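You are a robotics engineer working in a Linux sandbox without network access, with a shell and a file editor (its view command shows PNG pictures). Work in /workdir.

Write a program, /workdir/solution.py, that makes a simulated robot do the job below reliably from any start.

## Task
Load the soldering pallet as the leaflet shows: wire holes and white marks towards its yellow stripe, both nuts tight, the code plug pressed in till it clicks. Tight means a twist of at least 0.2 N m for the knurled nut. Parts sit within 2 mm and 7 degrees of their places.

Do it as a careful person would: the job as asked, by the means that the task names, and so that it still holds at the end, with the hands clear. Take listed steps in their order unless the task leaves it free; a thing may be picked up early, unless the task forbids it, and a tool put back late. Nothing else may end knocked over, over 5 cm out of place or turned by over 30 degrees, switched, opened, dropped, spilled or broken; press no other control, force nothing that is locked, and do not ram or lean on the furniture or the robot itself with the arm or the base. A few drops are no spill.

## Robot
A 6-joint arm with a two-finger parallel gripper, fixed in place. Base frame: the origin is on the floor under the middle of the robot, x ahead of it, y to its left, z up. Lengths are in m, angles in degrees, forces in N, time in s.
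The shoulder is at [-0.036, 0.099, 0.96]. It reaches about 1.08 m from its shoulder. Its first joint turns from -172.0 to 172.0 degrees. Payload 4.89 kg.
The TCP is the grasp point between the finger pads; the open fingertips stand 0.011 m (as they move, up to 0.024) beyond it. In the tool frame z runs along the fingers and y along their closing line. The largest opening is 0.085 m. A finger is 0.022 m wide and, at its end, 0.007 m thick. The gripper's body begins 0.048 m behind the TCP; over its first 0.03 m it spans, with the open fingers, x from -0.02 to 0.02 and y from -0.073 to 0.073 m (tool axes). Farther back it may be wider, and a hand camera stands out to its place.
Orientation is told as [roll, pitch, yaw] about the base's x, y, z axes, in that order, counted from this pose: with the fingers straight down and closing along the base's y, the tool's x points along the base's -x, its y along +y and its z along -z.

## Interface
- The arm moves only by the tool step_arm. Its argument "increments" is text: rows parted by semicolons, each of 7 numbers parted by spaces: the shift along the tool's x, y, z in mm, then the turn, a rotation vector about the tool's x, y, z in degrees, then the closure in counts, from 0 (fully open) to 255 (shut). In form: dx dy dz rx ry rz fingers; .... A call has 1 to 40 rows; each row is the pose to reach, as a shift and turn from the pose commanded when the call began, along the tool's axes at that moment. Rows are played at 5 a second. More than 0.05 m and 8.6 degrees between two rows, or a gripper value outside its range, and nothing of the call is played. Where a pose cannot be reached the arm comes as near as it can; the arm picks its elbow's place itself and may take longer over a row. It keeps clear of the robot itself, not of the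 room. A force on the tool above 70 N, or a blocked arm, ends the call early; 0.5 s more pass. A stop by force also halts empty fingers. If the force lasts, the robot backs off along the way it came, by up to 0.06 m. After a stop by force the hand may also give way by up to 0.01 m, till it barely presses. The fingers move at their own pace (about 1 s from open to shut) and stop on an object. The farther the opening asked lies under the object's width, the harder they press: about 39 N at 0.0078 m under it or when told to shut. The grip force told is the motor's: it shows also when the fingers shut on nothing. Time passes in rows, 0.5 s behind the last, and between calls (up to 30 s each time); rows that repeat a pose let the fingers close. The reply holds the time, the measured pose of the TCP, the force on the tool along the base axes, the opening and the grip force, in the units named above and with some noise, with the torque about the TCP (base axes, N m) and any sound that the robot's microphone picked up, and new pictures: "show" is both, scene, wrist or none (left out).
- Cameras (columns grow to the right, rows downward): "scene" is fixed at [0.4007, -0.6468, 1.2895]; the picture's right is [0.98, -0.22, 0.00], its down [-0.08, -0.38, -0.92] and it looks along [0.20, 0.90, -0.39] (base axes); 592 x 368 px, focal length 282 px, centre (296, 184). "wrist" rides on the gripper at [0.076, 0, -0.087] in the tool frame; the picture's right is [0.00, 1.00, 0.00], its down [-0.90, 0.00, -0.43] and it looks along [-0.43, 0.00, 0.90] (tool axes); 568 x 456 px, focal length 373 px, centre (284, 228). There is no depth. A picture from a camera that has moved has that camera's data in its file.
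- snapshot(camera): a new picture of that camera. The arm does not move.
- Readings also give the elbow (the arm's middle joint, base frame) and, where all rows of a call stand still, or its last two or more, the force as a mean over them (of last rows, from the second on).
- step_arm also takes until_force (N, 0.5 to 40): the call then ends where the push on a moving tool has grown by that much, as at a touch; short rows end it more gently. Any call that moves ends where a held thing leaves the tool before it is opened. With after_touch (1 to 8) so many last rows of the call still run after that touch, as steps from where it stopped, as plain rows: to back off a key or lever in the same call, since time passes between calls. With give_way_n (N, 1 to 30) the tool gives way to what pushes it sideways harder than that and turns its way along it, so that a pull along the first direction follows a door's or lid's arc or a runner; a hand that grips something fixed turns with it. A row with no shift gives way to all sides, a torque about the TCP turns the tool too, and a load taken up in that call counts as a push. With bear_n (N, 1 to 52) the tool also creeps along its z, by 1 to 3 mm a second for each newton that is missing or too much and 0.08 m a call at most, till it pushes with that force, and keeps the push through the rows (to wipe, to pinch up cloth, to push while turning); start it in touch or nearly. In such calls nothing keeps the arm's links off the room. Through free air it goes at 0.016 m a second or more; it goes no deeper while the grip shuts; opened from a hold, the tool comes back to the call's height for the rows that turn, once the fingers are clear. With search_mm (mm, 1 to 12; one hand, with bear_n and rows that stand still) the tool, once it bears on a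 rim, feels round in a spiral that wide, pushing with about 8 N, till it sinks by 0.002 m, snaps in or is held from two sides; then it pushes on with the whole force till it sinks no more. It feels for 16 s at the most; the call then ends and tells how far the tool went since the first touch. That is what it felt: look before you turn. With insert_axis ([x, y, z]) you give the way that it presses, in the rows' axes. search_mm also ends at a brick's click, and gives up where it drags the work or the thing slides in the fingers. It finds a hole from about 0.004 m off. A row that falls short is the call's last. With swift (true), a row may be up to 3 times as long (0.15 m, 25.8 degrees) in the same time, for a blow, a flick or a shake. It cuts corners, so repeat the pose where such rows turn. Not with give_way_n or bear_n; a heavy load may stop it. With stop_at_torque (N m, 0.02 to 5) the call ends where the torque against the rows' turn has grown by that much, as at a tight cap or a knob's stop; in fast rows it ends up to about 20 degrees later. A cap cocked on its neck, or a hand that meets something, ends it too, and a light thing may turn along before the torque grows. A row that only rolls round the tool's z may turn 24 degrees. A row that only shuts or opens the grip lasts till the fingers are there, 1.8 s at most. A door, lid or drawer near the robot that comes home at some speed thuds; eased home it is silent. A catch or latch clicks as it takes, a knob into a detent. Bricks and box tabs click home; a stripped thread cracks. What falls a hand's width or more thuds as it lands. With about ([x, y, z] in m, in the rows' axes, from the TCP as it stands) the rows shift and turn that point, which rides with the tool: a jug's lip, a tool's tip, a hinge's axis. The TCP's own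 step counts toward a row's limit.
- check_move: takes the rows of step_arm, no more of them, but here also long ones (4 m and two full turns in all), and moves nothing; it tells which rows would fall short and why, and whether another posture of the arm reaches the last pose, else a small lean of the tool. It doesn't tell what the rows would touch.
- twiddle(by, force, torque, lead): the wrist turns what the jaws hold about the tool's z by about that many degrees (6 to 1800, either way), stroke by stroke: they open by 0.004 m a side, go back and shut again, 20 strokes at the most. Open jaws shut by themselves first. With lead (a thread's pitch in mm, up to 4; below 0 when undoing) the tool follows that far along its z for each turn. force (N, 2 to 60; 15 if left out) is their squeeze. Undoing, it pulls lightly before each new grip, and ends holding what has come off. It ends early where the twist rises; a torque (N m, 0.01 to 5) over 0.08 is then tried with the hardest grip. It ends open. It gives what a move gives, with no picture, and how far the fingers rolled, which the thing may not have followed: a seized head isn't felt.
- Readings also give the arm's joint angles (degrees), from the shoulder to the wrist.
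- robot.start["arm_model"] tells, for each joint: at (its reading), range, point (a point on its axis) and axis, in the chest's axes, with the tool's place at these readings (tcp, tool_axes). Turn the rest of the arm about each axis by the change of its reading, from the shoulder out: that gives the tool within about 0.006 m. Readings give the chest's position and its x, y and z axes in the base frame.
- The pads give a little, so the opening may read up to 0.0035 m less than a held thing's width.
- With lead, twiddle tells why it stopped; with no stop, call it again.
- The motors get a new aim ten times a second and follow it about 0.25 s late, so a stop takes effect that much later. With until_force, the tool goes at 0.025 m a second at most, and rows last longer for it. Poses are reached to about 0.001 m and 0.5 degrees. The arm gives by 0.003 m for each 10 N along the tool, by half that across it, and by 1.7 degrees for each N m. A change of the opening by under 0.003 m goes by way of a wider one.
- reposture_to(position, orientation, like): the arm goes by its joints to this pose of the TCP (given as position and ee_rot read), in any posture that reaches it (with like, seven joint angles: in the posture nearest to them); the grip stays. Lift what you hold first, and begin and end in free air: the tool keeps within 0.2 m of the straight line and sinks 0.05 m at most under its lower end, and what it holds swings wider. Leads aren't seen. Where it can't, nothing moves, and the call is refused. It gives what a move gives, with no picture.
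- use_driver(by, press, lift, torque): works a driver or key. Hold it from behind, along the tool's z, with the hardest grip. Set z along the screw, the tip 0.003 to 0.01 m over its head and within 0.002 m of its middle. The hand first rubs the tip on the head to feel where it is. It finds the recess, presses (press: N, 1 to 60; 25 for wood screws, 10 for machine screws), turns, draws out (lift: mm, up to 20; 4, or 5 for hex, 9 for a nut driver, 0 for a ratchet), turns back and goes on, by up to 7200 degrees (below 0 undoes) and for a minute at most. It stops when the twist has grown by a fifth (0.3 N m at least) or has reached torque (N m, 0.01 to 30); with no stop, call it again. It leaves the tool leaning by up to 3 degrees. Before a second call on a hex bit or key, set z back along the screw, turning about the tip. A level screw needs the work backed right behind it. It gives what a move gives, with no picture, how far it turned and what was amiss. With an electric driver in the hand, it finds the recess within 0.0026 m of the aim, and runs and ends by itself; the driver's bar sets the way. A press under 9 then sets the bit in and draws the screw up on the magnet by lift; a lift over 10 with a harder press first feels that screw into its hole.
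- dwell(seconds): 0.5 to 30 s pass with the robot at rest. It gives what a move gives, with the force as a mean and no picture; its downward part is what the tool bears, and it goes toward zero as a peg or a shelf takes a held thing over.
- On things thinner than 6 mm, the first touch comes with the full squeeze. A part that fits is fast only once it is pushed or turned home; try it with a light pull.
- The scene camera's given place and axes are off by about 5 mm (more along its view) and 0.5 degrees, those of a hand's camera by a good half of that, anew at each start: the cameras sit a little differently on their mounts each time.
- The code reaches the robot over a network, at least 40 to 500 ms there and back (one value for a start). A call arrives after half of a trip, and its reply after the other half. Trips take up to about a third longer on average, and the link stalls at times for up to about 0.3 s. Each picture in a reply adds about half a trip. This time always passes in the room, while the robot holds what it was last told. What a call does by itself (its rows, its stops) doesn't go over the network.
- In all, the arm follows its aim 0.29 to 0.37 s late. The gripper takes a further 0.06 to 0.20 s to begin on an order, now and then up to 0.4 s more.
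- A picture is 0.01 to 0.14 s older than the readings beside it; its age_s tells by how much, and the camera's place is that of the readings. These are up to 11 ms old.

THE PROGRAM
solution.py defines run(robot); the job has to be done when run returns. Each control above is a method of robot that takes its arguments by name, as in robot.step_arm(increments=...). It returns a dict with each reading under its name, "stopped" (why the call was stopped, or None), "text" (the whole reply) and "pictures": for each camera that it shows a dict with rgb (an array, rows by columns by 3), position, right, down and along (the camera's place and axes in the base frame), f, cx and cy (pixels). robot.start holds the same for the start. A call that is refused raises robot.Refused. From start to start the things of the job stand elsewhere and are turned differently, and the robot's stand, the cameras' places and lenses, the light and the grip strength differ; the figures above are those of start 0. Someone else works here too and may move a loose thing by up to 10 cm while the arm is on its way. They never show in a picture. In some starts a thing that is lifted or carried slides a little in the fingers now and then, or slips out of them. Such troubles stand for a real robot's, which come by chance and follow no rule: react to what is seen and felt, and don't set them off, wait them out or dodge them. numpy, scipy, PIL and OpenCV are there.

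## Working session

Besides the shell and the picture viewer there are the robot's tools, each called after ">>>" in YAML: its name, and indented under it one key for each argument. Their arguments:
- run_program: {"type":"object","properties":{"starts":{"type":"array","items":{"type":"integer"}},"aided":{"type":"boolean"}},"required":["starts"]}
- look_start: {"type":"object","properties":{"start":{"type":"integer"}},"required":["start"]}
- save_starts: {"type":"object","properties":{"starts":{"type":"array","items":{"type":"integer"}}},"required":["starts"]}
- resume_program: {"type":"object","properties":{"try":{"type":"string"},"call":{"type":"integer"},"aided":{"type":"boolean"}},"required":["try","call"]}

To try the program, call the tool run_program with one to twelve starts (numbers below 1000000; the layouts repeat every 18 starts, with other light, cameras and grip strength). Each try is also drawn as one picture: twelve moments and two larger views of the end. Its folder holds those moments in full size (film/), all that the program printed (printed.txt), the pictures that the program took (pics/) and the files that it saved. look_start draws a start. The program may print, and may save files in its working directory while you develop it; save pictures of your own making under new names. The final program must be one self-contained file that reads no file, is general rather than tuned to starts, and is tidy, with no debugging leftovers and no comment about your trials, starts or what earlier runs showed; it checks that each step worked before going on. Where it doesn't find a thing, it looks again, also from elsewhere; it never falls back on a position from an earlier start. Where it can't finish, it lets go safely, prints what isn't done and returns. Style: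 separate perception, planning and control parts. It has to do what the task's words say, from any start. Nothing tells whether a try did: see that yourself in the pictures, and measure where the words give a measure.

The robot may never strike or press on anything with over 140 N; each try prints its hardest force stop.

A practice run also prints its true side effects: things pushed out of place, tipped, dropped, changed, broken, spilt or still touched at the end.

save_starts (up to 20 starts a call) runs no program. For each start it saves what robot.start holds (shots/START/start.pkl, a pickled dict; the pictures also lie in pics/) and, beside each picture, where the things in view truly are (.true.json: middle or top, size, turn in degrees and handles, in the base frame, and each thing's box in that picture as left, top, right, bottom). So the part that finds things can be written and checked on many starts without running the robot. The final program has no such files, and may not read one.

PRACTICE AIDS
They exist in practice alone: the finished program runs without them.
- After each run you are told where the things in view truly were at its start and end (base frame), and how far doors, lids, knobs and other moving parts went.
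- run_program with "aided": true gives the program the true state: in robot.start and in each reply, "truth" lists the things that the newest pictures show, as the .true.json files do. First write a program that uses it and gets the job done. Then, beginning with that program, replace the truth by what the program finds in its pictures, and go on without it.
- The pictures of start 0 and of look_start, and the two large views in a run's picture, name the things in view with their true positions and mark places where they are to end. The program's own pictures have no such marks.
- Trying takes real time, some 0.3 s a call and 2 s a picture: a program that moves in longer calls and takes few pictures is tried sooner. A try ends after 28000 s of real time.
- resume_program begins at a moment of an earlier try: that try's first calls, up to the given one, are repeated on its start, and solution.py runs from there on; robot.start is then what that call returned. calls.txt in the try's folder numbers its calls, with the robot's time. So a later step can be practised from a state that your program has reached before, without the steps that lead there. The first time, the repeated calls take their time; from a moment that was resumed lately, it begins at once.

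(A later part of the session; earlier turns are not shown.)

```bash
cd /workdir && cat dev/src/40_kin.py dev/src/50_grip.py
```

```text
# ======================================================================================
# Planning
# ======================================================================================

class Kinematics:
    """Closed-form inverse kinematics of the arm, elbow up, from the robot's own arm model."""

    def __init__(self, start):
        model = start["arm_model"]
        joints = [0, 1, 3, 4, 5, 6]
        points = np.array(model["point"])[joints] + start["chest position"]
        side = unit(model["axis"][1])
        self.limits = np.array(model["range"], float)[joints]
        self.shoulder = points[0]
        self.upper, self.fore = (np.linalg.norm(np.cross(points[i + 1] - points[i], side))
                                 for i in (1, 2))
        self.elbow_offset = (points[2] - points[0]) @ side
        self.wrist_offset = (points[4] - points[0]) @ side
        self.wrist_link = abs((points[5] - points[4]) @ unit(model["axis"][5]))
        tcp = np.array(model["tcp"]) + start["chest position"]
        self.tool_length = (tcp - points[4]) @ unit(model["axis"][6])

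    def _wrist(self, position, forward):
        centre = position - self.tool_length * forward - self.shoulder
        radius = np.maximum(np.hypot(centre[..., 0], centre[..., 1]), self.wrist_offset)
        swing = np.arctan2(centre[..., 1], centre[..., 0]) - np.arcsin(self.wrist_offset / radius)
        out = np.stack([np.cos(swing), np.sin(swing), 0 * swing], axis=-1)
        side = np.cross(Z, out)
        return centre, swing, out, side, unit(np.cross(forward, side))

    def solve(self, tools):
        """Joint angles, whether they can be taken, and spheres along the links."""
        forward = tools[..., :3, 2]
        centre, swing, out, side, link = self._wrist(tools[..., :3, 3], forward)
        knuckle = centre - self.wrist_link * link
        along, up = np.sum(knuckle * out, axis=-1), knuckle[..., 2]
        bend = np.arccos(np.clip((along ** 2 + up ** 2 - self.upper ** 2 - self.fore ** 2)
                                 / (2 * self.upper * self.fore), -1, 1))
        lift = np.arctan2(along, up) - np.arctan2(self.fore * np.sin(bend),
                                                  self.upper + self.fore * np.cos(bend))
        pitch = lift + bend + np.arctan2(link[..., 2], np.sum(link * out, axis=-1))
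        yaw = np.arccos(np.clip(np.sum(forward * side, axis=-1), -1, 1))
        roll = np.arctan2(np.sum(tools[..., :3, 0] * np.cross(link, forward), axis=-1),
                          -np.sum(tools[..., :3, 0] * link, axis=-1))
        joints = np.degrees(np.stack([swing, lift, bend, pitch, yaw, roll], axis=-1))
        low = np.maximum(self.limits[:, 0] + 2, [-180, -180, 16, -180, 22, -180])
        high = np.minimum(self.limits[:, 1] - 2, [180, 180, 180, 270, 158, 180])
        usable = np.all((joints > low) & (joints < high), axis=-1)

        elbow = self.upper * (np.sin(lift)[..., None] * out + np.cos(lift)[..., None] * Z)
        elbow = elbow + self.elbow_offset * side
        forearm_end = knuckle - (self.wrist_offset - self.elbow_offset) * side
        links = [centre + 0.015 * link, centre - 0.05 * link, knuckle - 0.015 * link,
                 knuckle - 0.06 * side, forearm_end - 0.015 * side]
        links += [forearm_end + share * (elbow - forearm_end) for share in (0.2, 0.4, 0.7, 1.0)]
        return joints, usable, np.stack(links, axis=-2) + self.shoulder

    def sweep(self, A, B, steps):
        """Poses from A to B in a straight line, with the last joint inside its range."""
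        share = np.arange(1, steps + 1) / steps
        position = A[:3, 3] + share[:, None] * (B[:3, 3] - A[:3, 3])
        forward = blend(pose(), pose(turn_onto(A[:3, 2], B[:3, 2])), share)[:, :3, :3] @ A[:3, 2]
        first, last = np.radians(self.solve(np.array([A, B]))[0][:, 5])
        roll = (first + share * (last - first))[:, None]
        link = self._wrist(position, forward)[4]
        across = np.sin(roll) * np.cross(link, forward) - np.cos(roll) * link
        return pose(np.stack([across, np.cross(forward, across), forward], axis=-1), position)


@dataclass
class Obstacle:
    """A box, or the upright cylinder inside it."""
    pose: np.ndarray
    half: np.ndarray
    round: bool = False

    @classmethod
    def between(cls, frame, low, high, round_=False):
        low, high = np.asarray(low, float), np.asarray(high, float)
        return cls(frame @ pose(position=(low + high) / 2), (high - low) / 2, round_)

    def gaps(self, points):
        """Signed distance of points to the obstacle."""
        local = (points - self.pose[:3, 3]) @ self.pose[:3, :3]
        a, b, c = (np.abs(local[..., i]) - self.half[i] for i in range(3))
        if self.round:
            a, b = np.hypot(local[..., 0], local[..., 1]) - self.half[0], -1.0
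        outside = np.sqrt(sum(np.maximum(over, 0) ** 2 for over in (a, b, c)))
        return outside + np.minimum(np.maximum(np.maximum(a, b), c), 0)


def obstacles_of(things):
    return [Obstacle.between(thing.pose @ solid.frame, [*solid.outline.min(axis=0), solid.low],
                             [*solid.outline.max(axis=0), solid.high], len(solid.outline) > 4)
            for thing in things for solid in thing.shape.solids]


def floor_at(height):
    """Everything under that height, in front of the robot."""
    return Obstacle.between(pose(), [0.1, -1.5, 0], [2, 1.5, height])


def clearance(centres, radii, obstacles, far):
    """The least gap between each set of spheres (n, m, 3) and the obstacles, up to `far`."""
    least = np.full(len(centres), far)
    if not len(centres):
        return least
    middle = centres.mean(axis=1)
    spread = (np.linalg.norm(centres - middle[:, None], axis=-1) + radii).max(axis=1)
    for obstacle in obstacles:
        near = obstacle.gaps(middle) - spread < least
        if near.any():
            least[near] = np.minimum(least[near], (obstacle.gaps(centres[near]) - radii).min(axis=1))
    return least


LINK_RADIUS = 0.056


class Mover:
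    """Finds tool poses and ways that the arm can take without touching anything."""

    def __init__(self, kinematics):
        self.kinematics = kinematics

    def room(self, tools, gap, obstacles, load=None, far=0.03):
        """The gap that arm, hand and load keep to the obstacles; -1 where the arm can't go."""
        tools = np.asarray(tools).reshape(-1, 4, 4)
        _, usable, links = self.kinematics.solve(tools)
        room = np.where(usable, clearance(links, LINK_RADIUS, obstacles, far), -1.0)
        spheres = hand_spheres(round(gap, 4))
        groups = [spheres[spheres[:, 2] < -0.03], spheres[spheres[:, 2] >= -0.03]]
        if load is not None:
            groups.append(np.c_[load, np.zeros(len(load))])
        for group in groups:
            open_ = room > -0.004
            room[open_] = np.minimum(room[open_], clearance(apply(tools[open_], group[:, :3]),
                                                            group[:, 3], obstacles, far))
        return room

    def effort(self, start, tools):
        """How far the joints have to turn, in degrees, the last one counting half."""
        change = self.kinematics.solve(tools)[0] - self.kinematics.solve(start)[0]
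        return np.abs(change * [1, 1, 1, 1, 1, 0.5]).max(axis=-1)

    def _leg(self, A, B):
        steps = max(1, int(np.ceil(distance(A, B) / 0.04)))
        while True:
            rows = self.kinematics.sweep(A, B, steps)
            if turn_between(np.concatenate([A[None], rows[:-1]]), rows).max() < 8.2:
                return rows
            steps += 1 + steps // 8

    def route(self, start, goal, gap, obstacles, load=None, margin=0.012):
        """Rows from start to goal: straight if that is free, else over raised corners."""
        end_room = self.room([start, goal], gap, obstacles, load)
        if end_room[1] < -0.5:
            return None
        inward = [unit((self.kinematics.shoulder - T[:3, 3]) * [1, 1, 0]) for T in (start, goal)]
        base = max(start[2, 3], goal[2, 3])
        ways = [[]]
        for rise, pull, upright in product((0.0, 0.03, 0.07, 0.13, 0.2), (0.0, 0.05, 0.14), (0, 1)):
            corners = [shifted(T, (base + rise - T[2, 3]) * Z + pull * way)
                       for T, way in zip((start, goal), inward)]
            if upright:
                corners[1:1] = [pose(turn_onto(T[:3, 2], -Z) @ T[:3, :3], T[:3, 3])
                                for T in corners]
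            ways.append(corners)
        for corners in ways:
            stops = [start]
            for stop in corners + [goal]:
                if distance(stops[-1], stop) > 1e-4 or turn_between(stops[-1], stop) > 0.1:
                    stops.append(stop)
            if len(stops) == 1:
                return goal[None]
            rows = np.concatenate([self._leg(A, B) for A, B in zip(stops, stops[1:])])
            if not self.kinematics.solve(rows)[1].all():
                continue
            before = np.concatenate([start[None], rows[:-1]])
            samples = np.concatenate([blend(A, B, [0.35, 0.7, 1]) for A, B in zip(before, rows)])
            needed = np.minimum.reduce([np.full(len(samples), margin)] + [
                room - 0.001 + 0.15 * distance(samples, T) for room, T in zip(end_room, (start, goal))])
            if np.all(self.room(samples, gap, obstacles, load) >= needed):
                return rows
        return None

    def viewpoints(self, target, direction, reach, above=8.0):
        """Tool poses from which the camera sees the target, looking along the direction.

        The target appears `above` degrees over the picture's centre, clear of the fingers."""
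        aimed = turn_onto(Z, direction) @ turn(Z, np.arange(0, 360, 15.0)) @ turn(X, -above)
        return pose(aimed, target - reach * unit(direction)) @ inverse(CAMERA_MOUNT)


# ---- Grips ---------------------------------------------------------------------------

# For each part: the axes that the fingers may close along, and how far the tool may lean
# while the part goes into the pallet.
HANDLING = {TERMINAL: ((1, 0), 25), RELAY: ((1, 0), 25), BOARD: ((0, 1), 25),
            BAR: ((1, 2), 25), NUT: ((1,), 1), PLUG: ((1,), 55)}
STEEPEST = 73.0             # the farthest that the tool is ever tilted
PLAYS = (7 * MM, 4 * MM, 2.5 * MM)      # how far each open finger may stand off from a part
RISES = np.array([0, 3, 7, 12, 19, 28, 42, 60]) * MM


@dataclass
class Grips:
    """Tool poses in a part's frame, the width that each closes on, and how poorly it holds."""
    tools: np.ndarray
    widths: np.ndarray
    costs: np.ndarray


@lru_cache
def grips_of(shape):
    corners = shape.bulk.corners
    centre, size, found = corners.mean(axis=0), np.ptp(corners, axis=0), []
    for index in HANDLING[shape][0]:
        axis, face, width = np.eye(3)[index], np.minimum(size, 0.07), (shape.high - shape.low)[index]
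        face[[0, index] if shape.round else index] = 0
        contacts = np.array(list(product(*[
            (np.arange(n) - (n - 1) / 2) * side / n
            for side, n in zip(face, np.clip(np.ceil(face / (0.4 * MM)), 1, 30))])))
        margin = min(1.5 * MM, 0.25 * size.min())
        for side, tilt in product((1,) if shape.round else (1, -1), np.arange(0, 360, 7.5)):
            forward = turn(axis, tilt) @ (-Y if index == 2 else -Z)
            R = np.column_stack([np.cross(side * axis, forward), side * axis, forward])
            across, _, along = (contacts @ R).T
            step = max(MM * size.min() / 0.008 if size.min() < 0.008 else MM, np.ptp(along) / 16)
            tips = np.r_[np.arange(along.max(), along.min() + margin, -step),
                         along.max() + np.array([0.4, 1, 2, 3, 4.5]) * MM]
            for tip, aside in product(tips, np.array([0, -4, 4, -8, 8]) * MM * max(1, face.max() / 0.05)):
                held = ((np.abs(across - aside) < 0.011 - margin)
                        & (along < tip - margin) & (along > tip - 0.036))
                if held.sum() > 2 and tip - along.min() < (0.2 if shape is BAR else 0.05):
                    off_centre = np.linalg.norm(contacts[held, :2].mean(axis=0))
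                    place = centre + aside * R[:, 0] + (tip - fingertip(width)) * forward
                    place[index] = shape.middle[index]
                    found.append((pose(R, place), width, held.mean(),
                                  (off_centre / (0.012 + 0.1 * face.max())) ** 2 + 12 * abs(aside)
                                  + 0.4 * (index != HANDLING[shape][0][0])
                                  + 0.3 * ramp(tip - along.min(), 0.008, 0.0)))
    tools, widths, shares, costs = map(np.array, zip(*found))
    return Grips(tools, widths, costs - 0.8 * np.log(shares / shares.max()))


def fitting_costs(shape):
    """How poorly each grip suits putting the part into its place. A nut is held on its axis."""
    tools = grips_of(shape).tools
    lean = angle(tools[:, :3, 2], -Z)
    centred = (np.linalg.norm(tools[:, :2, 3], axis=1) < 0.5 * MM) | (shape is not NUT)
    return np.where(centred & (lean < HANDLING[shape][1]), lean / 25, np.inf)


def way_out(tools):
    """The direction nearest to straight up in which open fingers slide off a part."""
    closing = tools[..., :3, 1]
    return unit(Z - closing[..., 2:] * closing)


def drag_out(tools):
    """The level move that draws a finger out from under a part that has been let go."""
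    closing = tools[..., :3, 1]
    return -0.035 * unit(closing * [1, 1, 0]) * np.sign(closing[..., 2:]) * (np.abs(closing[..., 2:]) > 0.25)


def lowest_of_hand(tools, gap, ups):
    """The height of the hand's lowest point along each `up`."""
    spheres = hand_spheres(round(gap, 4))
    local = np.einsum("nij,ni->nj", tools[:, :3, :3], ups)
    return (local @ spheres[:, :3].T - spheres[:, 3]).min(axis=1) + np.sum(tools[:, :3, 3] * ups, axis=1)


def tilt_cost(tilt):
    return np.where(tilt < STEEPEST, 0.5 * (tilt / 45) ** 2 + ramp(tilt, 55, STEEPEST), np.inf)


def tightness(room, wanted=3 * MM):
    return np.where(room > 0.15 * MM, 1.5 * ramp(room, wanted, 0) ** 2, np.inf)


@lru_cache
def lay_downs(shape):
    """For each way to lie and each grip: the cost of setting the part down so, and its rotation.

    The part may lean when it is let go, as long as it then falls the right way. It may lean
    farther where the upper finger can pull it over."""
    grips, options = grips_of(shape), []
    weighed = shape.corners - shape.bulk.sphere[0]
    for up in shape.rests:
        back = -grips.tools[:, :3, 2]
        sides = np.array([side for side in BOX_RESTS if abs(side @ up) < 0.5])
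        towards = sides[np.argmax(back @ sides.T, axis=1)]

        def leaning(lean):
            ups = np.cos(np.radians(lean)) * up + np.sin(np.radians(lean)) * towards
            return ups, -(ups @ weighed.T).min(axis=1)

        costs, best = np.full(len(back), np.inf), np.zeros((len(back), 3))
        heights = np.array([leaning(lean)[1] for lean in range(91)])
        tipping = np.cumprod(heights > np.maximum.accumulate(heights) - 0.03 * MM, axis=0).sum(axis=0) - 5
        tipping += 15 * (shape is BAR) * (np.abs(grips.tools[:, :3, 1] @ up) > 0.9)
        for lean in range(0, 75, 5):
            ups = leaning(lean)[0]
            tilt, lift = angle(back, ups), np.zeros(len(back))
            fall = heights[lean] - heights[0]
            stable = (lean < tipping - 6) & (tilt < STEEPEST) & (fall < (0.03 if shape is BOARD else 0.008))
            for width in np.unique(grips.widths[stable]):
                mine = stable & (grips.widths == width)
                lift[mine] = lowest_of_hand(grips.tools[mine], width + 2 * PLAYS[-1], ups[mine])
            room = lift - (ups @ shape.corners.T).min(axis=1)
            cost = np.where(stable, tilt_cost(tilt) + tightness(room)
                            + 0.3 * (lean > 0) + 4 * (lean / np.maximum(tipping, 1)) ** 2, np.inf)
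            best[cost < costs], costs = ups[cost < costs], np.minimum(cost, costs)
        options.append((up, costs, best))
    return options


def ranked(costs, surcharge, batch=60):
    """Yields (total, index) from the least total up; surcharges are worked out only as needed."""
    order, waiting = np.argsort(costs), []
    order = order[np.isfinite(costs[order])]
    for first in range(0, len(order), batch):
        some = order[first:first + batch]
        waiting = sorted(waiting + [entry for entry in zip(costs[some] + surcharge(some), some)
                                    if np.isfinite(entry[0])])
        while waiting and waiting[0][0] <= costs[some[-1]]:
            yield waiting.pop(0)
    yield from waiting


@dataclass
class Plan:
    """How a part is picked up, and where it is let go."""
    start: np.ndarray       # the part's pose now
    grip: np.ndarray        # the tool's pose in the part's frame
    width: float
    play: float             # how far the fingers stand off before they close
    end: np.ndarray         # the part's pose when it is let go
    end_play: float
    pallet: np.ndarray      # the pallet's pose, if that is the part's place in it; else None
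    cost: float


class Planner:
    """Chooses grips, and places to set parts down, among the things on the table."""

    def __init__(self, mover, fixed):
        self.mover, self.fixed = mover, fixed

    def access(self, tools, widths, things, part=None, plays=PLAYS):
        """The cost of getting the fingers in and out at these poses, and the play to do it with."""
        costs, chosen = np.full(len(tools), np.inf), np.zeros(len(tools))
        around, own = obstacles_of(things) + self.fixed, obstacles_of([part] if part else [])
        for width in np.unique(widths):
            floor = lowest_of_hand(tools, width, np.tile(Z, (len(tools), 1))) - TABLE
            mine = np.flatnonzero((widths == width) & (floor > 0))
            shut = self.mover.room(tools[mine], width, around + [floor_at(TABLE - 0.005)], far=0.006)
            mine, shut = mine[shut > 0], shut[shut > 0]
            paths = shifted(tools[mine, None], RISES[:, None] * way_out(tools[mine])[:, None])
            for play in plays:
                if len(mine):
                    room = self.mover.room(paths, width + 2 * play, around + own, far=0.006)
                    room = room.reshape(len(mine), -1).min(axis=1)
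                    cost = (tightness(floor[mine]) + tightness(np.minimum(room, shut))
                            + 0.3 * ramp(room, 0.006, 0.003) + 10 * (plays[0] - play))
                    better = cost < costs[mine]
                    costs[mine[better]], chosen[mine[better]] = cost[better], play
        return costs, chosen

    def _pickups(self, part, things, grip_costs, grip_surcharge=np.zeros_like):
        """Yields (cost, the part's pose, the grip's index, play), the best first."""
        grips, T = grips_of(part.shape), part.pose
        if part.shape.round:
            T = T @ pose(turn(Z, np.degrees(np.arctan2(T[2, 1], T[2, 0]))))
        starts, usable = T @ part.shape.twins, np.flatnonzero(np.isfinite(grip_costs))
        tools = (starts[:, None] @ grips.tools[usable]).reshape(-1, 4, 4)
        index, plays = np.tile(usable, len(starts)), np.zeros(len(tools))
        joints, reachable, _ = self.mover.kinematics.solve(tools)
        costs = (grips.costs[index] + grip_costs[index] + tilt_cost(angle(tools[:, :3, 2], -Z))
                 + 0.1 * (joints[:, 5] / 180) ** 2 + np.where(reachable, 0, np.inf))

        def surcharge(some):
            cost = grip_surcharge(index[some]).astype(float)
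            open_ = some[np.isfinite(cost)]
            extra, plays[open_] = self.access(tools[open_], grips.widths[index[open_]], things, part)
            cost[np.isfinite(cost)] += extra
            return cost

        for cost, i in ranked(costs, surcharge):
            yield cost, starts[i // len(usable)], index[i], plays[i]

    def direct(self, part, place, pallet, things):
        """A plan that takes the part straight to its place, or None."""
        grips, goal = grips_of(part.shape), place.on(pallet)
        ends, around = goal @ part.shape.twins[::3 if part.shape.round else 1], near(things, goal[:3, 3], 0.25)
        arrivals = {}

        def arrival(indices):
            new = np.setdiff1d(indices, list(arrivals)).astype(int)
            tools = (ends[:, None] @ grips.tools[new]).reshape(-1, 4, 4)
            costs, plays = self.access(tools, np.tile(grips.widths[new], len(ends)), around, plays=PLAYS[1:])
            costs += 0.2 * (self.mover.kinematics.solve(tools)[0][:, 5] / 180) ** 2
            for column, i in enumerate(new):
                row = costs[column::len(new)].argmin()
                arrivals[i] = costs[column::len(new)][row], ends[row], plays[column::len(new)][row]
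            return np.array([arrivals[i][0] for i in indices])

        for cost, start, i, play in self._pickups(part, things, fitting_costs(part.shape), arrival):
            return Plan(start, grips.tools[i], grips.widths[i], play, *arrivals[i][1:], pallet.pose, cost)
        return None

    def around_nut(self, nut, things):
        """A plan that grips a nut where it is, so as to turn it; or None."""
        grips = grips_of(NUT)
        for cost, start, i, play in self._pickups(nut, things, fitting_costs(NUT)):
            return Plan(start, grips.tools[i], grips.widths[i], play, start, play, None, cost)
        return None

    def aside(self, part, things, surfaces):
        """A plan that sets the part down on a free surface, as upright as it can; or None."""
        grips, options = grips_of(part.shape), lay_downs(part.shape)
        costs = np.array([cost + angle(up, Z) / 12 for up, cost, _ in options])
        tried = []
        for cost, start, i, play in self._pickups(part, things, costs.min(axis=0)):
            up, _, ups = options[costs[:, i].argmin()]
            if any(turn_between(grips.tools[i], other) < 1 for other in tried):
                continue
            tried.append(grips.tools[i])
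            end = self.berth(Thing(part.shape, start), grips.tools[i], grips.widths[i], ups[i], things, surfaces)
            if end:
                return Plan(start, grips.tools[i], grips.widths[i], play, *end, None, cost)
            if len(tried) > 12:
                break
        return None

    def berth(self, part, grip, width, up, things, surfaces):
        """A free place for a part that is let go with that direction up: its pose and the play."""
        shape = part.shape
        turns = pose(turn(Z, np.arange(0.0, 360, 15)) @ turn_onto(up, Z)) @ pose(position=-shape.middle)
        turns[:, 2, 3] -= apply(turns[0], shape.corners)[:, 2].min()
        along = np.linspace(-1, 1, 21) * shape.high[0] if shape is BAR else np.zeros(1)
        needed = (shape.high[1] if shape is BAR else shape.radius) + 0.006 + 0.012 * (np.abs(along) < 0.02)
        ends, spare = [], []
        for surface in surfaces:
            ends.append(shifted(turns, surface.spots[:, None]).reshape(-1, 4, 4))
            spare.append((surface.space(apply(ends[-1], shape.middle + np.outer(along, X))) - needed).min(axis=1))
        ends, spare = np.concatenate(ends)[np.concatenate(spare) > 0], np.concatenate(spare)
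        tools = ends @ grip
        if not len(tools):
            return None
        joints, reachable, _ = self.mover.kinematics.solve(tools)
        far = np.linalg.norm((ends[:, :3, 3] - self.mover.kinematics.shoulder)[:, :2], axis=1)
        costs = (2 * ramp(spare[spare > 0], 0.025, 0) ** 2 + 2 * distance(ends, part.pose)
                 + 2 * ramp(far, 0.8, 0.95) + 0.5 * ramp(np.abs(joints[:, 4] - 90), 40, 70)
                 + self.mover.effort(part.pose @ grip, tools) / 300 + np.where(reachable, 0, np.inf))
        costs[np.argsort(costs)[1500:]] = np.inf
        plays, drags = np.zeros(len(ends)), drag_out(tools)
        least = tightness(lowest_of_hand((turns @ grip)[:1], width, Z[None])[0])

        def surcharge(some):
            widths = np.full(len(some), width)
            cost, plays[some] = self.access(tools[some], widths, things, plays=PLAYS[-1:] if drags.any() else PLAYS)
            for share in (0.5, 1.0) if drags.any() else ():
                cost = np.maximum(cost, self.access(shifted(tools[some], share * drags[some]),
                                                    widths, things, plays=PLAYS[-1:])[0])
            return cost - least

        for _, i in ranked(costs, surcharge):
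            return ends[i], plays[i]
        return None
```

```bash
cd /workdir && cat dev/src/60_arm.py dev/src/70_skills.py
```

```text
# ======================================================================================
# Control
# ======================================================================================

class Setback(Exception):
    """A step didn't work out; looking again and trying again may help."""


class Arm:
    """Turns poses into rows, and keeps track of the commanded and the measured pose."""

    def __init__(self, robot):
        self.robot = robot
        self._read(robot.start)
        self.aim = self.pose.copy()
        self.opening = self.gap

    def _read(self, reply):
        self.reply = reply
        rotation = Rotation.from_euler("xyz", reply["ee_rot"], degrees=True).as_matrix()
        self.pose = pose(rotation @ np.diag([-1.0, 1.0, -1.0]), reply["position"])
        self.gap = reply["finger_gap"]
        self.force = np.array(reply.get("mean force", reply["wrist_force"]))

    def _call(self, control, **arguments):
        try:
            self._read(getattr(self.robot, control)(**arguments))
        except self.robot.Refused as refusal:
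            raise Setback(f"the robot refused a move ({refusal})") from None

    def _rows(self, poses):
        counts = int(np.clip(round(255 * (1 - self.opening / FULL_GAP)), 0, 255))
        steps = inverse(self.aim) @ np.asarray(poses)
        numbers = np.c_[steps[:, :3, 3] / MM,
                        Rotation.from_matrix(steps[:, :3, :3]).as_rotvec(degrees=True)]
        return "; ".join(" ".join(f"{v:.3f}" for v in row) + f" {counts}" for row in numbers)

    def play(self, poses, **options):
        """Runs through the poses. False if the robot stopped or fell short."""
        poses = np.asarray(poses)
        for first in range(0, len(poses), 40):
            rows = poses[first:first + 40]
            self._call("step_arm", increments=self._rows(rows), **options)
            if (self.reply["stopped"] or "bear_n" in options or distance(self.pose, rows[-1]) > 0.005
                    or turn_between(self.pose, rows[-1]) > 2):
                self.aim = self.pose.copy()
                return False
            self.aim = rows[-1].copy()
        return True

    def slide(self, goal, step=0.02, spin=6.0, **options):
        """Moves in a straight line, in rows of the given length and turn."""
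        count = int(np.ceil(max(distance(self.aim, goal) / step, turn_between(self.aim, goal) / spin, 1)))
        return self.play(blend(self.aim, goal, np.arange(1, count + 1) / count), **options)

    def feel(self, goal, step=3 * MM, force=4.0):
        """Moves slowly in a straight line. True if something was met on the way."""
        return not self.slide(goal, step, until_force=force)

    def settle(self, goal, within=0.3 * MM):
        """Takes out what is left between the measured pose and the goal, in free air."""
        for _ in range(3):
            if distance(self.pose, goal) < within and turn_between(self.pose, goal) < 0.3:
                break
            self.aim = self.pose.copy()
            if not self.slide(goal, 0.01):
                break
        self.aim = self.pose.copy()

    def bear(self, force, **options):
        """Pushes straight down with that force."""
        self.play([self.aim] * 4, bear_n=force, insert_axis=list(-self.aim[2, :3]), **options)

    def ease_off(self):
        """Backs off upwards till the hand barely presses."""
        self.slide(shifted(self.aim, max(self.force[2] - 1, 0) * 0.3 * MM * Z))

    def twiddle(self, **options):
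        self._call("twiddle", **options)
        self.aim, self.opening = self.pose.copy(), self.gap

    def set_opening(self, opening):
        self.opening = float(np.clip(opening, 0, FULL_GAP))
        self.play([self.aim])

    def picture(self):
        self.play([self.aim], show="wrist")
        return self.reply["pictures"]["wrist"]


CRUISE = TABLE + 0.045      # the hand stays above this on its way, in case a thing has been moved
SQUEEZE = 8 * MM            # how far under a part's width the fingers are told to close


class Worker:
    """The robot's skills: going, looking, picking up, setting down and fitting."""

    def __init__(self, robot, scene):
        self.arm, self.scene, self.camera = Arm(robot), scene, Camera()
        self.mover = Mover(Kinematics(robot.start))
        self.fixed = [Obstacle(pose(position=robot.start["pictures"]["scene"]["position"]), np.full(3, 0.05))]
        self.planner = Planner(self.mover, self.fixed)
        self.held = self.plan = None

    # ---- Going and looking

    def obstacles(self):
        floor = floor_at(CRUISE if self.scene.leaflets else TABLE + 0.3)
        return obstacles_of(self.scene.things) + self.fixed + [floor]

    def route(self, goal):
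        load = apply(self.held.pose, self.held.shape.edges.points[::4]) if self.held else None
        return self.mover.route(self.arm.aim, goal, max(self.arm.gap, self.arm.opening), self.obstacles(), load)

    def travel(self, goal):
        for _ in range(3):
            rows = self.route(goal)
            if rows is None:
                break
            if self.arm.play(rows):
                return
            if self.arm.reply["stopped"]:
                self.check_grip()
                raise Setback("the arm was stopped on its way")
        raise Setback("there is no free way for the arm")

    def view(self):
        return View(self.arm.picture(), self.arm.pose, self.arm.gap, self.camera)

    def look(self, target, directions, reach, above=8.0, costs=0.0):
        """A view of the target along one of the directions, the cheapest that can be had; or None."""
        self.arm.opening = FULL_GAP
        tools = np.array([self.mover.viewpoints(target, way, reach, above) for way in directions])
        costs = (np.reshape(costs, (-1, 1)) + 0.3 * self.mover.effort(self.arm.aim, tools)
                 + angle(tools[..., :3, 2], -Z)).ravel()
        tools, obstacles = tools.reshape(-1, 4, 4), self.obstacles()
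        free = ranked(costs, lambda some: np.where(self.mover.room(tools[some], FULL_GAP, obstacles) > 4 * MM, 0, np.inf))
        for _, i in islice(free, 12):
            if self.route(tools[i]) is not None:
                self.travel(tools[i])
                return self.view()
        return None

    def look_around(self, thing, count, views=(), reach=None, slant=33):
        """The given views of a thing and so many more, from directions far apart."""
        reach = reach or (0.27 if thing.shape.radius > 0.1 else 0.185)
        angles = list(product(np.arange(0.0, 360, 20), (slant, slant - 18.0, slant + 12.0)))
        directions = np.array([looking(around, tilt) for around, tilt in angles])
        points, screens = apply(thing.pose, thing.shape.bulk.corners), near(self.scene.without(thing), thing.centre, reach)
        hidden = [np.mean(np.any([other.hides(points, thing.centre - reach * way) for other in screens], axis=0))
                  for way in directions]
        views = list(views)
        for _ in range(count):
            apart = np.min([np.full(len(directions), 55.0)]
                           + [angle(directions, thing.centre - view.eye) for view in views], axis=0)
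            costs = 150 * np.array(hidden) - 3 * apart + 2 * np.abs(np.array(angles)[:, 1] - slant)
            view = self.look(thing.centre, directions, reach, costs=costs)
            views += [view] if view else []
        if not views:
            raise Setback(f"the {thing.shape.name} can't be looked at")
        return views

    def rise(self):
        """Takes the hand up, clear of the things."""
        self.arm.slide(shifted(self.arm.aim, RISES[-1] * way_out(self.arm.aim)), 0.012)

    # ---- Holding

    def holding(self):
        return self.arm.gap > self.plan.width - SQUEEZE / 2

    def check_grip(self):
        if self.held and not self.holding():
            raise Setback(f"the {self.held.shape.name} has slipped out of the fingers")

    def check_hold(self):
        """Looks how the part sits in the fingers. Gives the view."""
        view = self.view()
        self.check_grip()
        fit = find_in_hand(self.held, view)
        if fit.edges > 0.5:
            self.held.pose = fit.pose
        return view

    def tool_for(self, part_pose, rise=0.0):
        return shifted(part_pose, rise * Z) @ inverse(self.held.pose)

    def reach_down(self, tool, part):
        """Lowers the open fingers round a part, ready to stop at a touch."""
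        arm, out = self.arm, way_out(tool)
        arm.settle(shifted(tool, RISES[-1] * out), within=MM)
        if arm.feel(shifted(tool, 2 * MM * out), 4 * MM) and distance(arm.pose, tool) > 3 * MM:
            raise Setback(f"the fingers met something on the way to the {part.shape.name}")
        arm.settle(tool, within=0.35 * MM)

    def pick_up(self, part, plan):
        arm, tool = self.arm, plan.start @ plan.grip
        out = way_out(tool)
        arm.opening = plan.width + 2 * plan.play
        self.travel(shifted(tool, RISES[-1] * out))
        if not recheck(part, [self.view()], self.scene.screens(part), 2.5 * MM):
            raise Setback(f"the {part.shape.name} is no longer where it was")
        self.reach_down(tool, part)
        in_hand = inverse(arm.pose) @ plan.start
        arm.set_opening(plan.width - SQUEEZE)
        if not -SQUEEZE / 2 < arm.gap - plan.width < 1.5 * MM:
            arm.set_opening(plan.width + 2 * plan.play)
            raise Setback(f"the fingers didn't close on the {part.shape.name} as they should")
        planned = inverse(plan.grip)
        self.held, self.plan = Thing(part.shape, shifted(planned, (in_hand - planned)[:3, 3] * [1, 0, 1])), plan
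        self.scene.loose.remove(part)
        if arm.feel(shifted(arm.aim, 0.02 * out), force=7):
            self.check_grip()
            self.let_go(plan.play)
            raise Setback(f"the {part.shape.name} didn't come free")
        arm.slide(shifted(tool, RISES[-1] * out), 0.012)
        self.check_grip()

    def let_go(self, play):
        """Opens the fingers, and notes the part as lying there."""
        part = Thing(self.held.shape, self.arm.pose @ self.held.pose)
        self.arm.set_opening(self.plan.width + 2 * play)
        self.held = None
        self.scene.loose.append(part)
        return part

    def set_down(self, end, play):
        """Lowers the held part onto a surface and lets go. Gives the part."""
        self.travel(self.tool_for(end, RISES[-1]))
        self.check_hold()
        arm = self.arm
        touched = arm.feel(self.tool_for(end, 8 * MM)) or arm.feel(self.tool_for(end, -8 * MM), 1.2 * MM, 2.5)
        self.check_grip()
        if not touched:
            raise Setback("there was nothing to set the part down on")
        arm.slide(shifted(arm.aim, 0.4 * MM * Z))
        part = self.let_go(play)
        if drag_out(arm.aim).any():
            arm.feel(shifted(arm.aim, drag_out(arm.aim) + MM * Z), force=8)
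        self.rise()
        return part

    # ---- Fitting

    def follow_pallet(self, views):
        """Corrects the pallet's pose, which small pushes may have changed."""
        scene = self.scene
        screens = scene.screens(scene.pallet)
        screens += [Thing(self.held.shape, self.arm.pose @ self.held.pose)] if self.held else []
        fit = refine(PALLET, scene.pallet.pose, views, (MM, MM, 1e-6, 1e-3, 1e-3, 0.3), screens)
        if fit.edges < 0.35:
            raise Setback("the pallet is no longer where it was")
        if len(views) > 1 or distance(fit.pose, scene.pallet.pose) > 0.6 * MM:
            scene.move_pallet(fit.pose)

    def bring_to(self, place):
        """Carries the held part to just over its place. Gives its pose when seated."""
        arm, scene = self.arm, self.scene
        twin = inverse(self.plan.pallet) @ self.plan.end
        high = max(place.entry + 0.02, CRUISE + 0.02 - self.plan.end[2, 3])
        self.travel(self.tool_for(scene.pallet.pose @ twin, high))
        self.follow_pallet([self.check_hold()])
        seat = scene.pallet.pose @ twin
        if place.shape is NUT and angle(self.held.pose[:3, 2], -Z) > 3:
            raise Setback("the nut has turned in the fingers")
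        if arm.feel(self.tool_for(seat, place.entry + 5 * MM), 4 * MM):
            self.check_grip()
            raise Setback(f"something is in the way of the {place.shape.name}")
        self.check_hold()
        arm.settle(self.tool_for(seat, place.entry + 3 * MM))
        return seat

    def height_over(self, seat):
        """How far the held part is above that pose."""
        return (self.arm.pose @ self.held.pose)[2, 3] - seat[2, 3]

    def touch_down(self, seat):
        """Lowers the held part till it meets something. Gives its height over the seat."""
        self.arm.feel(shifted(self.arm.aim, -(self.height_over(seat) + 3 * MM) * Z), 1.2 * MM)
        self.check_grip()
        return self.height_over(seat)

    def lower_into(self, place, seat):
        """Lowers the held part, feeling for the opening. True if it went in."""
        first = self.touch_down(seat)
        enough = max(2 * MM, first - 0.6 * place.entry)
        for _ in range(2):
            if self.height_over(seat) > enough:
                self.arm.bear(10, search_mm=4)
                self.arm.ease_off()
                self.check_grip()
        return self.height_over(seat) < enough + 0.8 * MM

    def start_nut(self, place, seat):
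        """Sets the held nut on its stud and runs it down, but leaves it loose."""
        self.touch_down(seat)
        self.arm.bear(8, search_mm=3)
        self.arm.ease_off()
        self.check_grip()
        self.arm.twiddle(by=1080, force=20, lead=1.0)
        return True

    def press_in(self, place, seat):
        """Presses the held plug into its socket."""
        self.touch_down(seat)
        self.arm.bear(25, search_mm=3)
        self.arm.ease_off()
        return self.height_over(seat) < 0.6 * place.entry

    def fit(self, place):
        """Puts the held part into its place and lets go. Gives the part."""
        insert = {NUT: self.start_nut, PLUG: self.press_in}.get(place.shape, self.lower_into)
        for _ in range(2):
            if insert(place, self.bring_to(place)):
                part = self.let_go(7 * MM if place.shape is NUT else self.plan.end_play)
                self.rise()
                return part
            self.arm.slide(shifted(self.arm.aim, 0.025 * Z), 0.006)
        raise Setback(f"the {place.shape.name} doesn't go in")

    def reach_nut(self, nut):
        """Puts the open fingers round a nut that is on its stud."""
        arm = self.arm
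        plan = self.planner.around_nut(nut, self.scene.without(nut))
        if not plan:
            raise Setback("the fingers can't get at the nut")
        tool = plan.start @ plan.grip
        arm.opening = plan.width + 2 * plan.play
        self.travel(shifted(tool, RISES[-1] * Z))
        before = self.scene.pallet.pose
        self.follow_pallet([self.view()])
        self.reach_down(self.scene.pallet.pose @ inverse(before) @ tool, nut)

    def tighten(self, nut):
        """Turns a nut till it is tight. Gives how far the fingers rolled."""
        self.reach_nut(nut)
        rolled = 0.0
        for _ in range(5):
            self.arm.twiddle(by=1800, force=30, torque=0.3, lead=1.0)
            rolled += self.arm.reply["fingers rolled"]
            if self.arm.reply["stopped"]:
                break
        tight = "torque asked for" in str(self.arm.reply["stopped"])
        self.rise()
        if not tight:
            raise Setback("the nut doesn't get tight")
        return rolled
```

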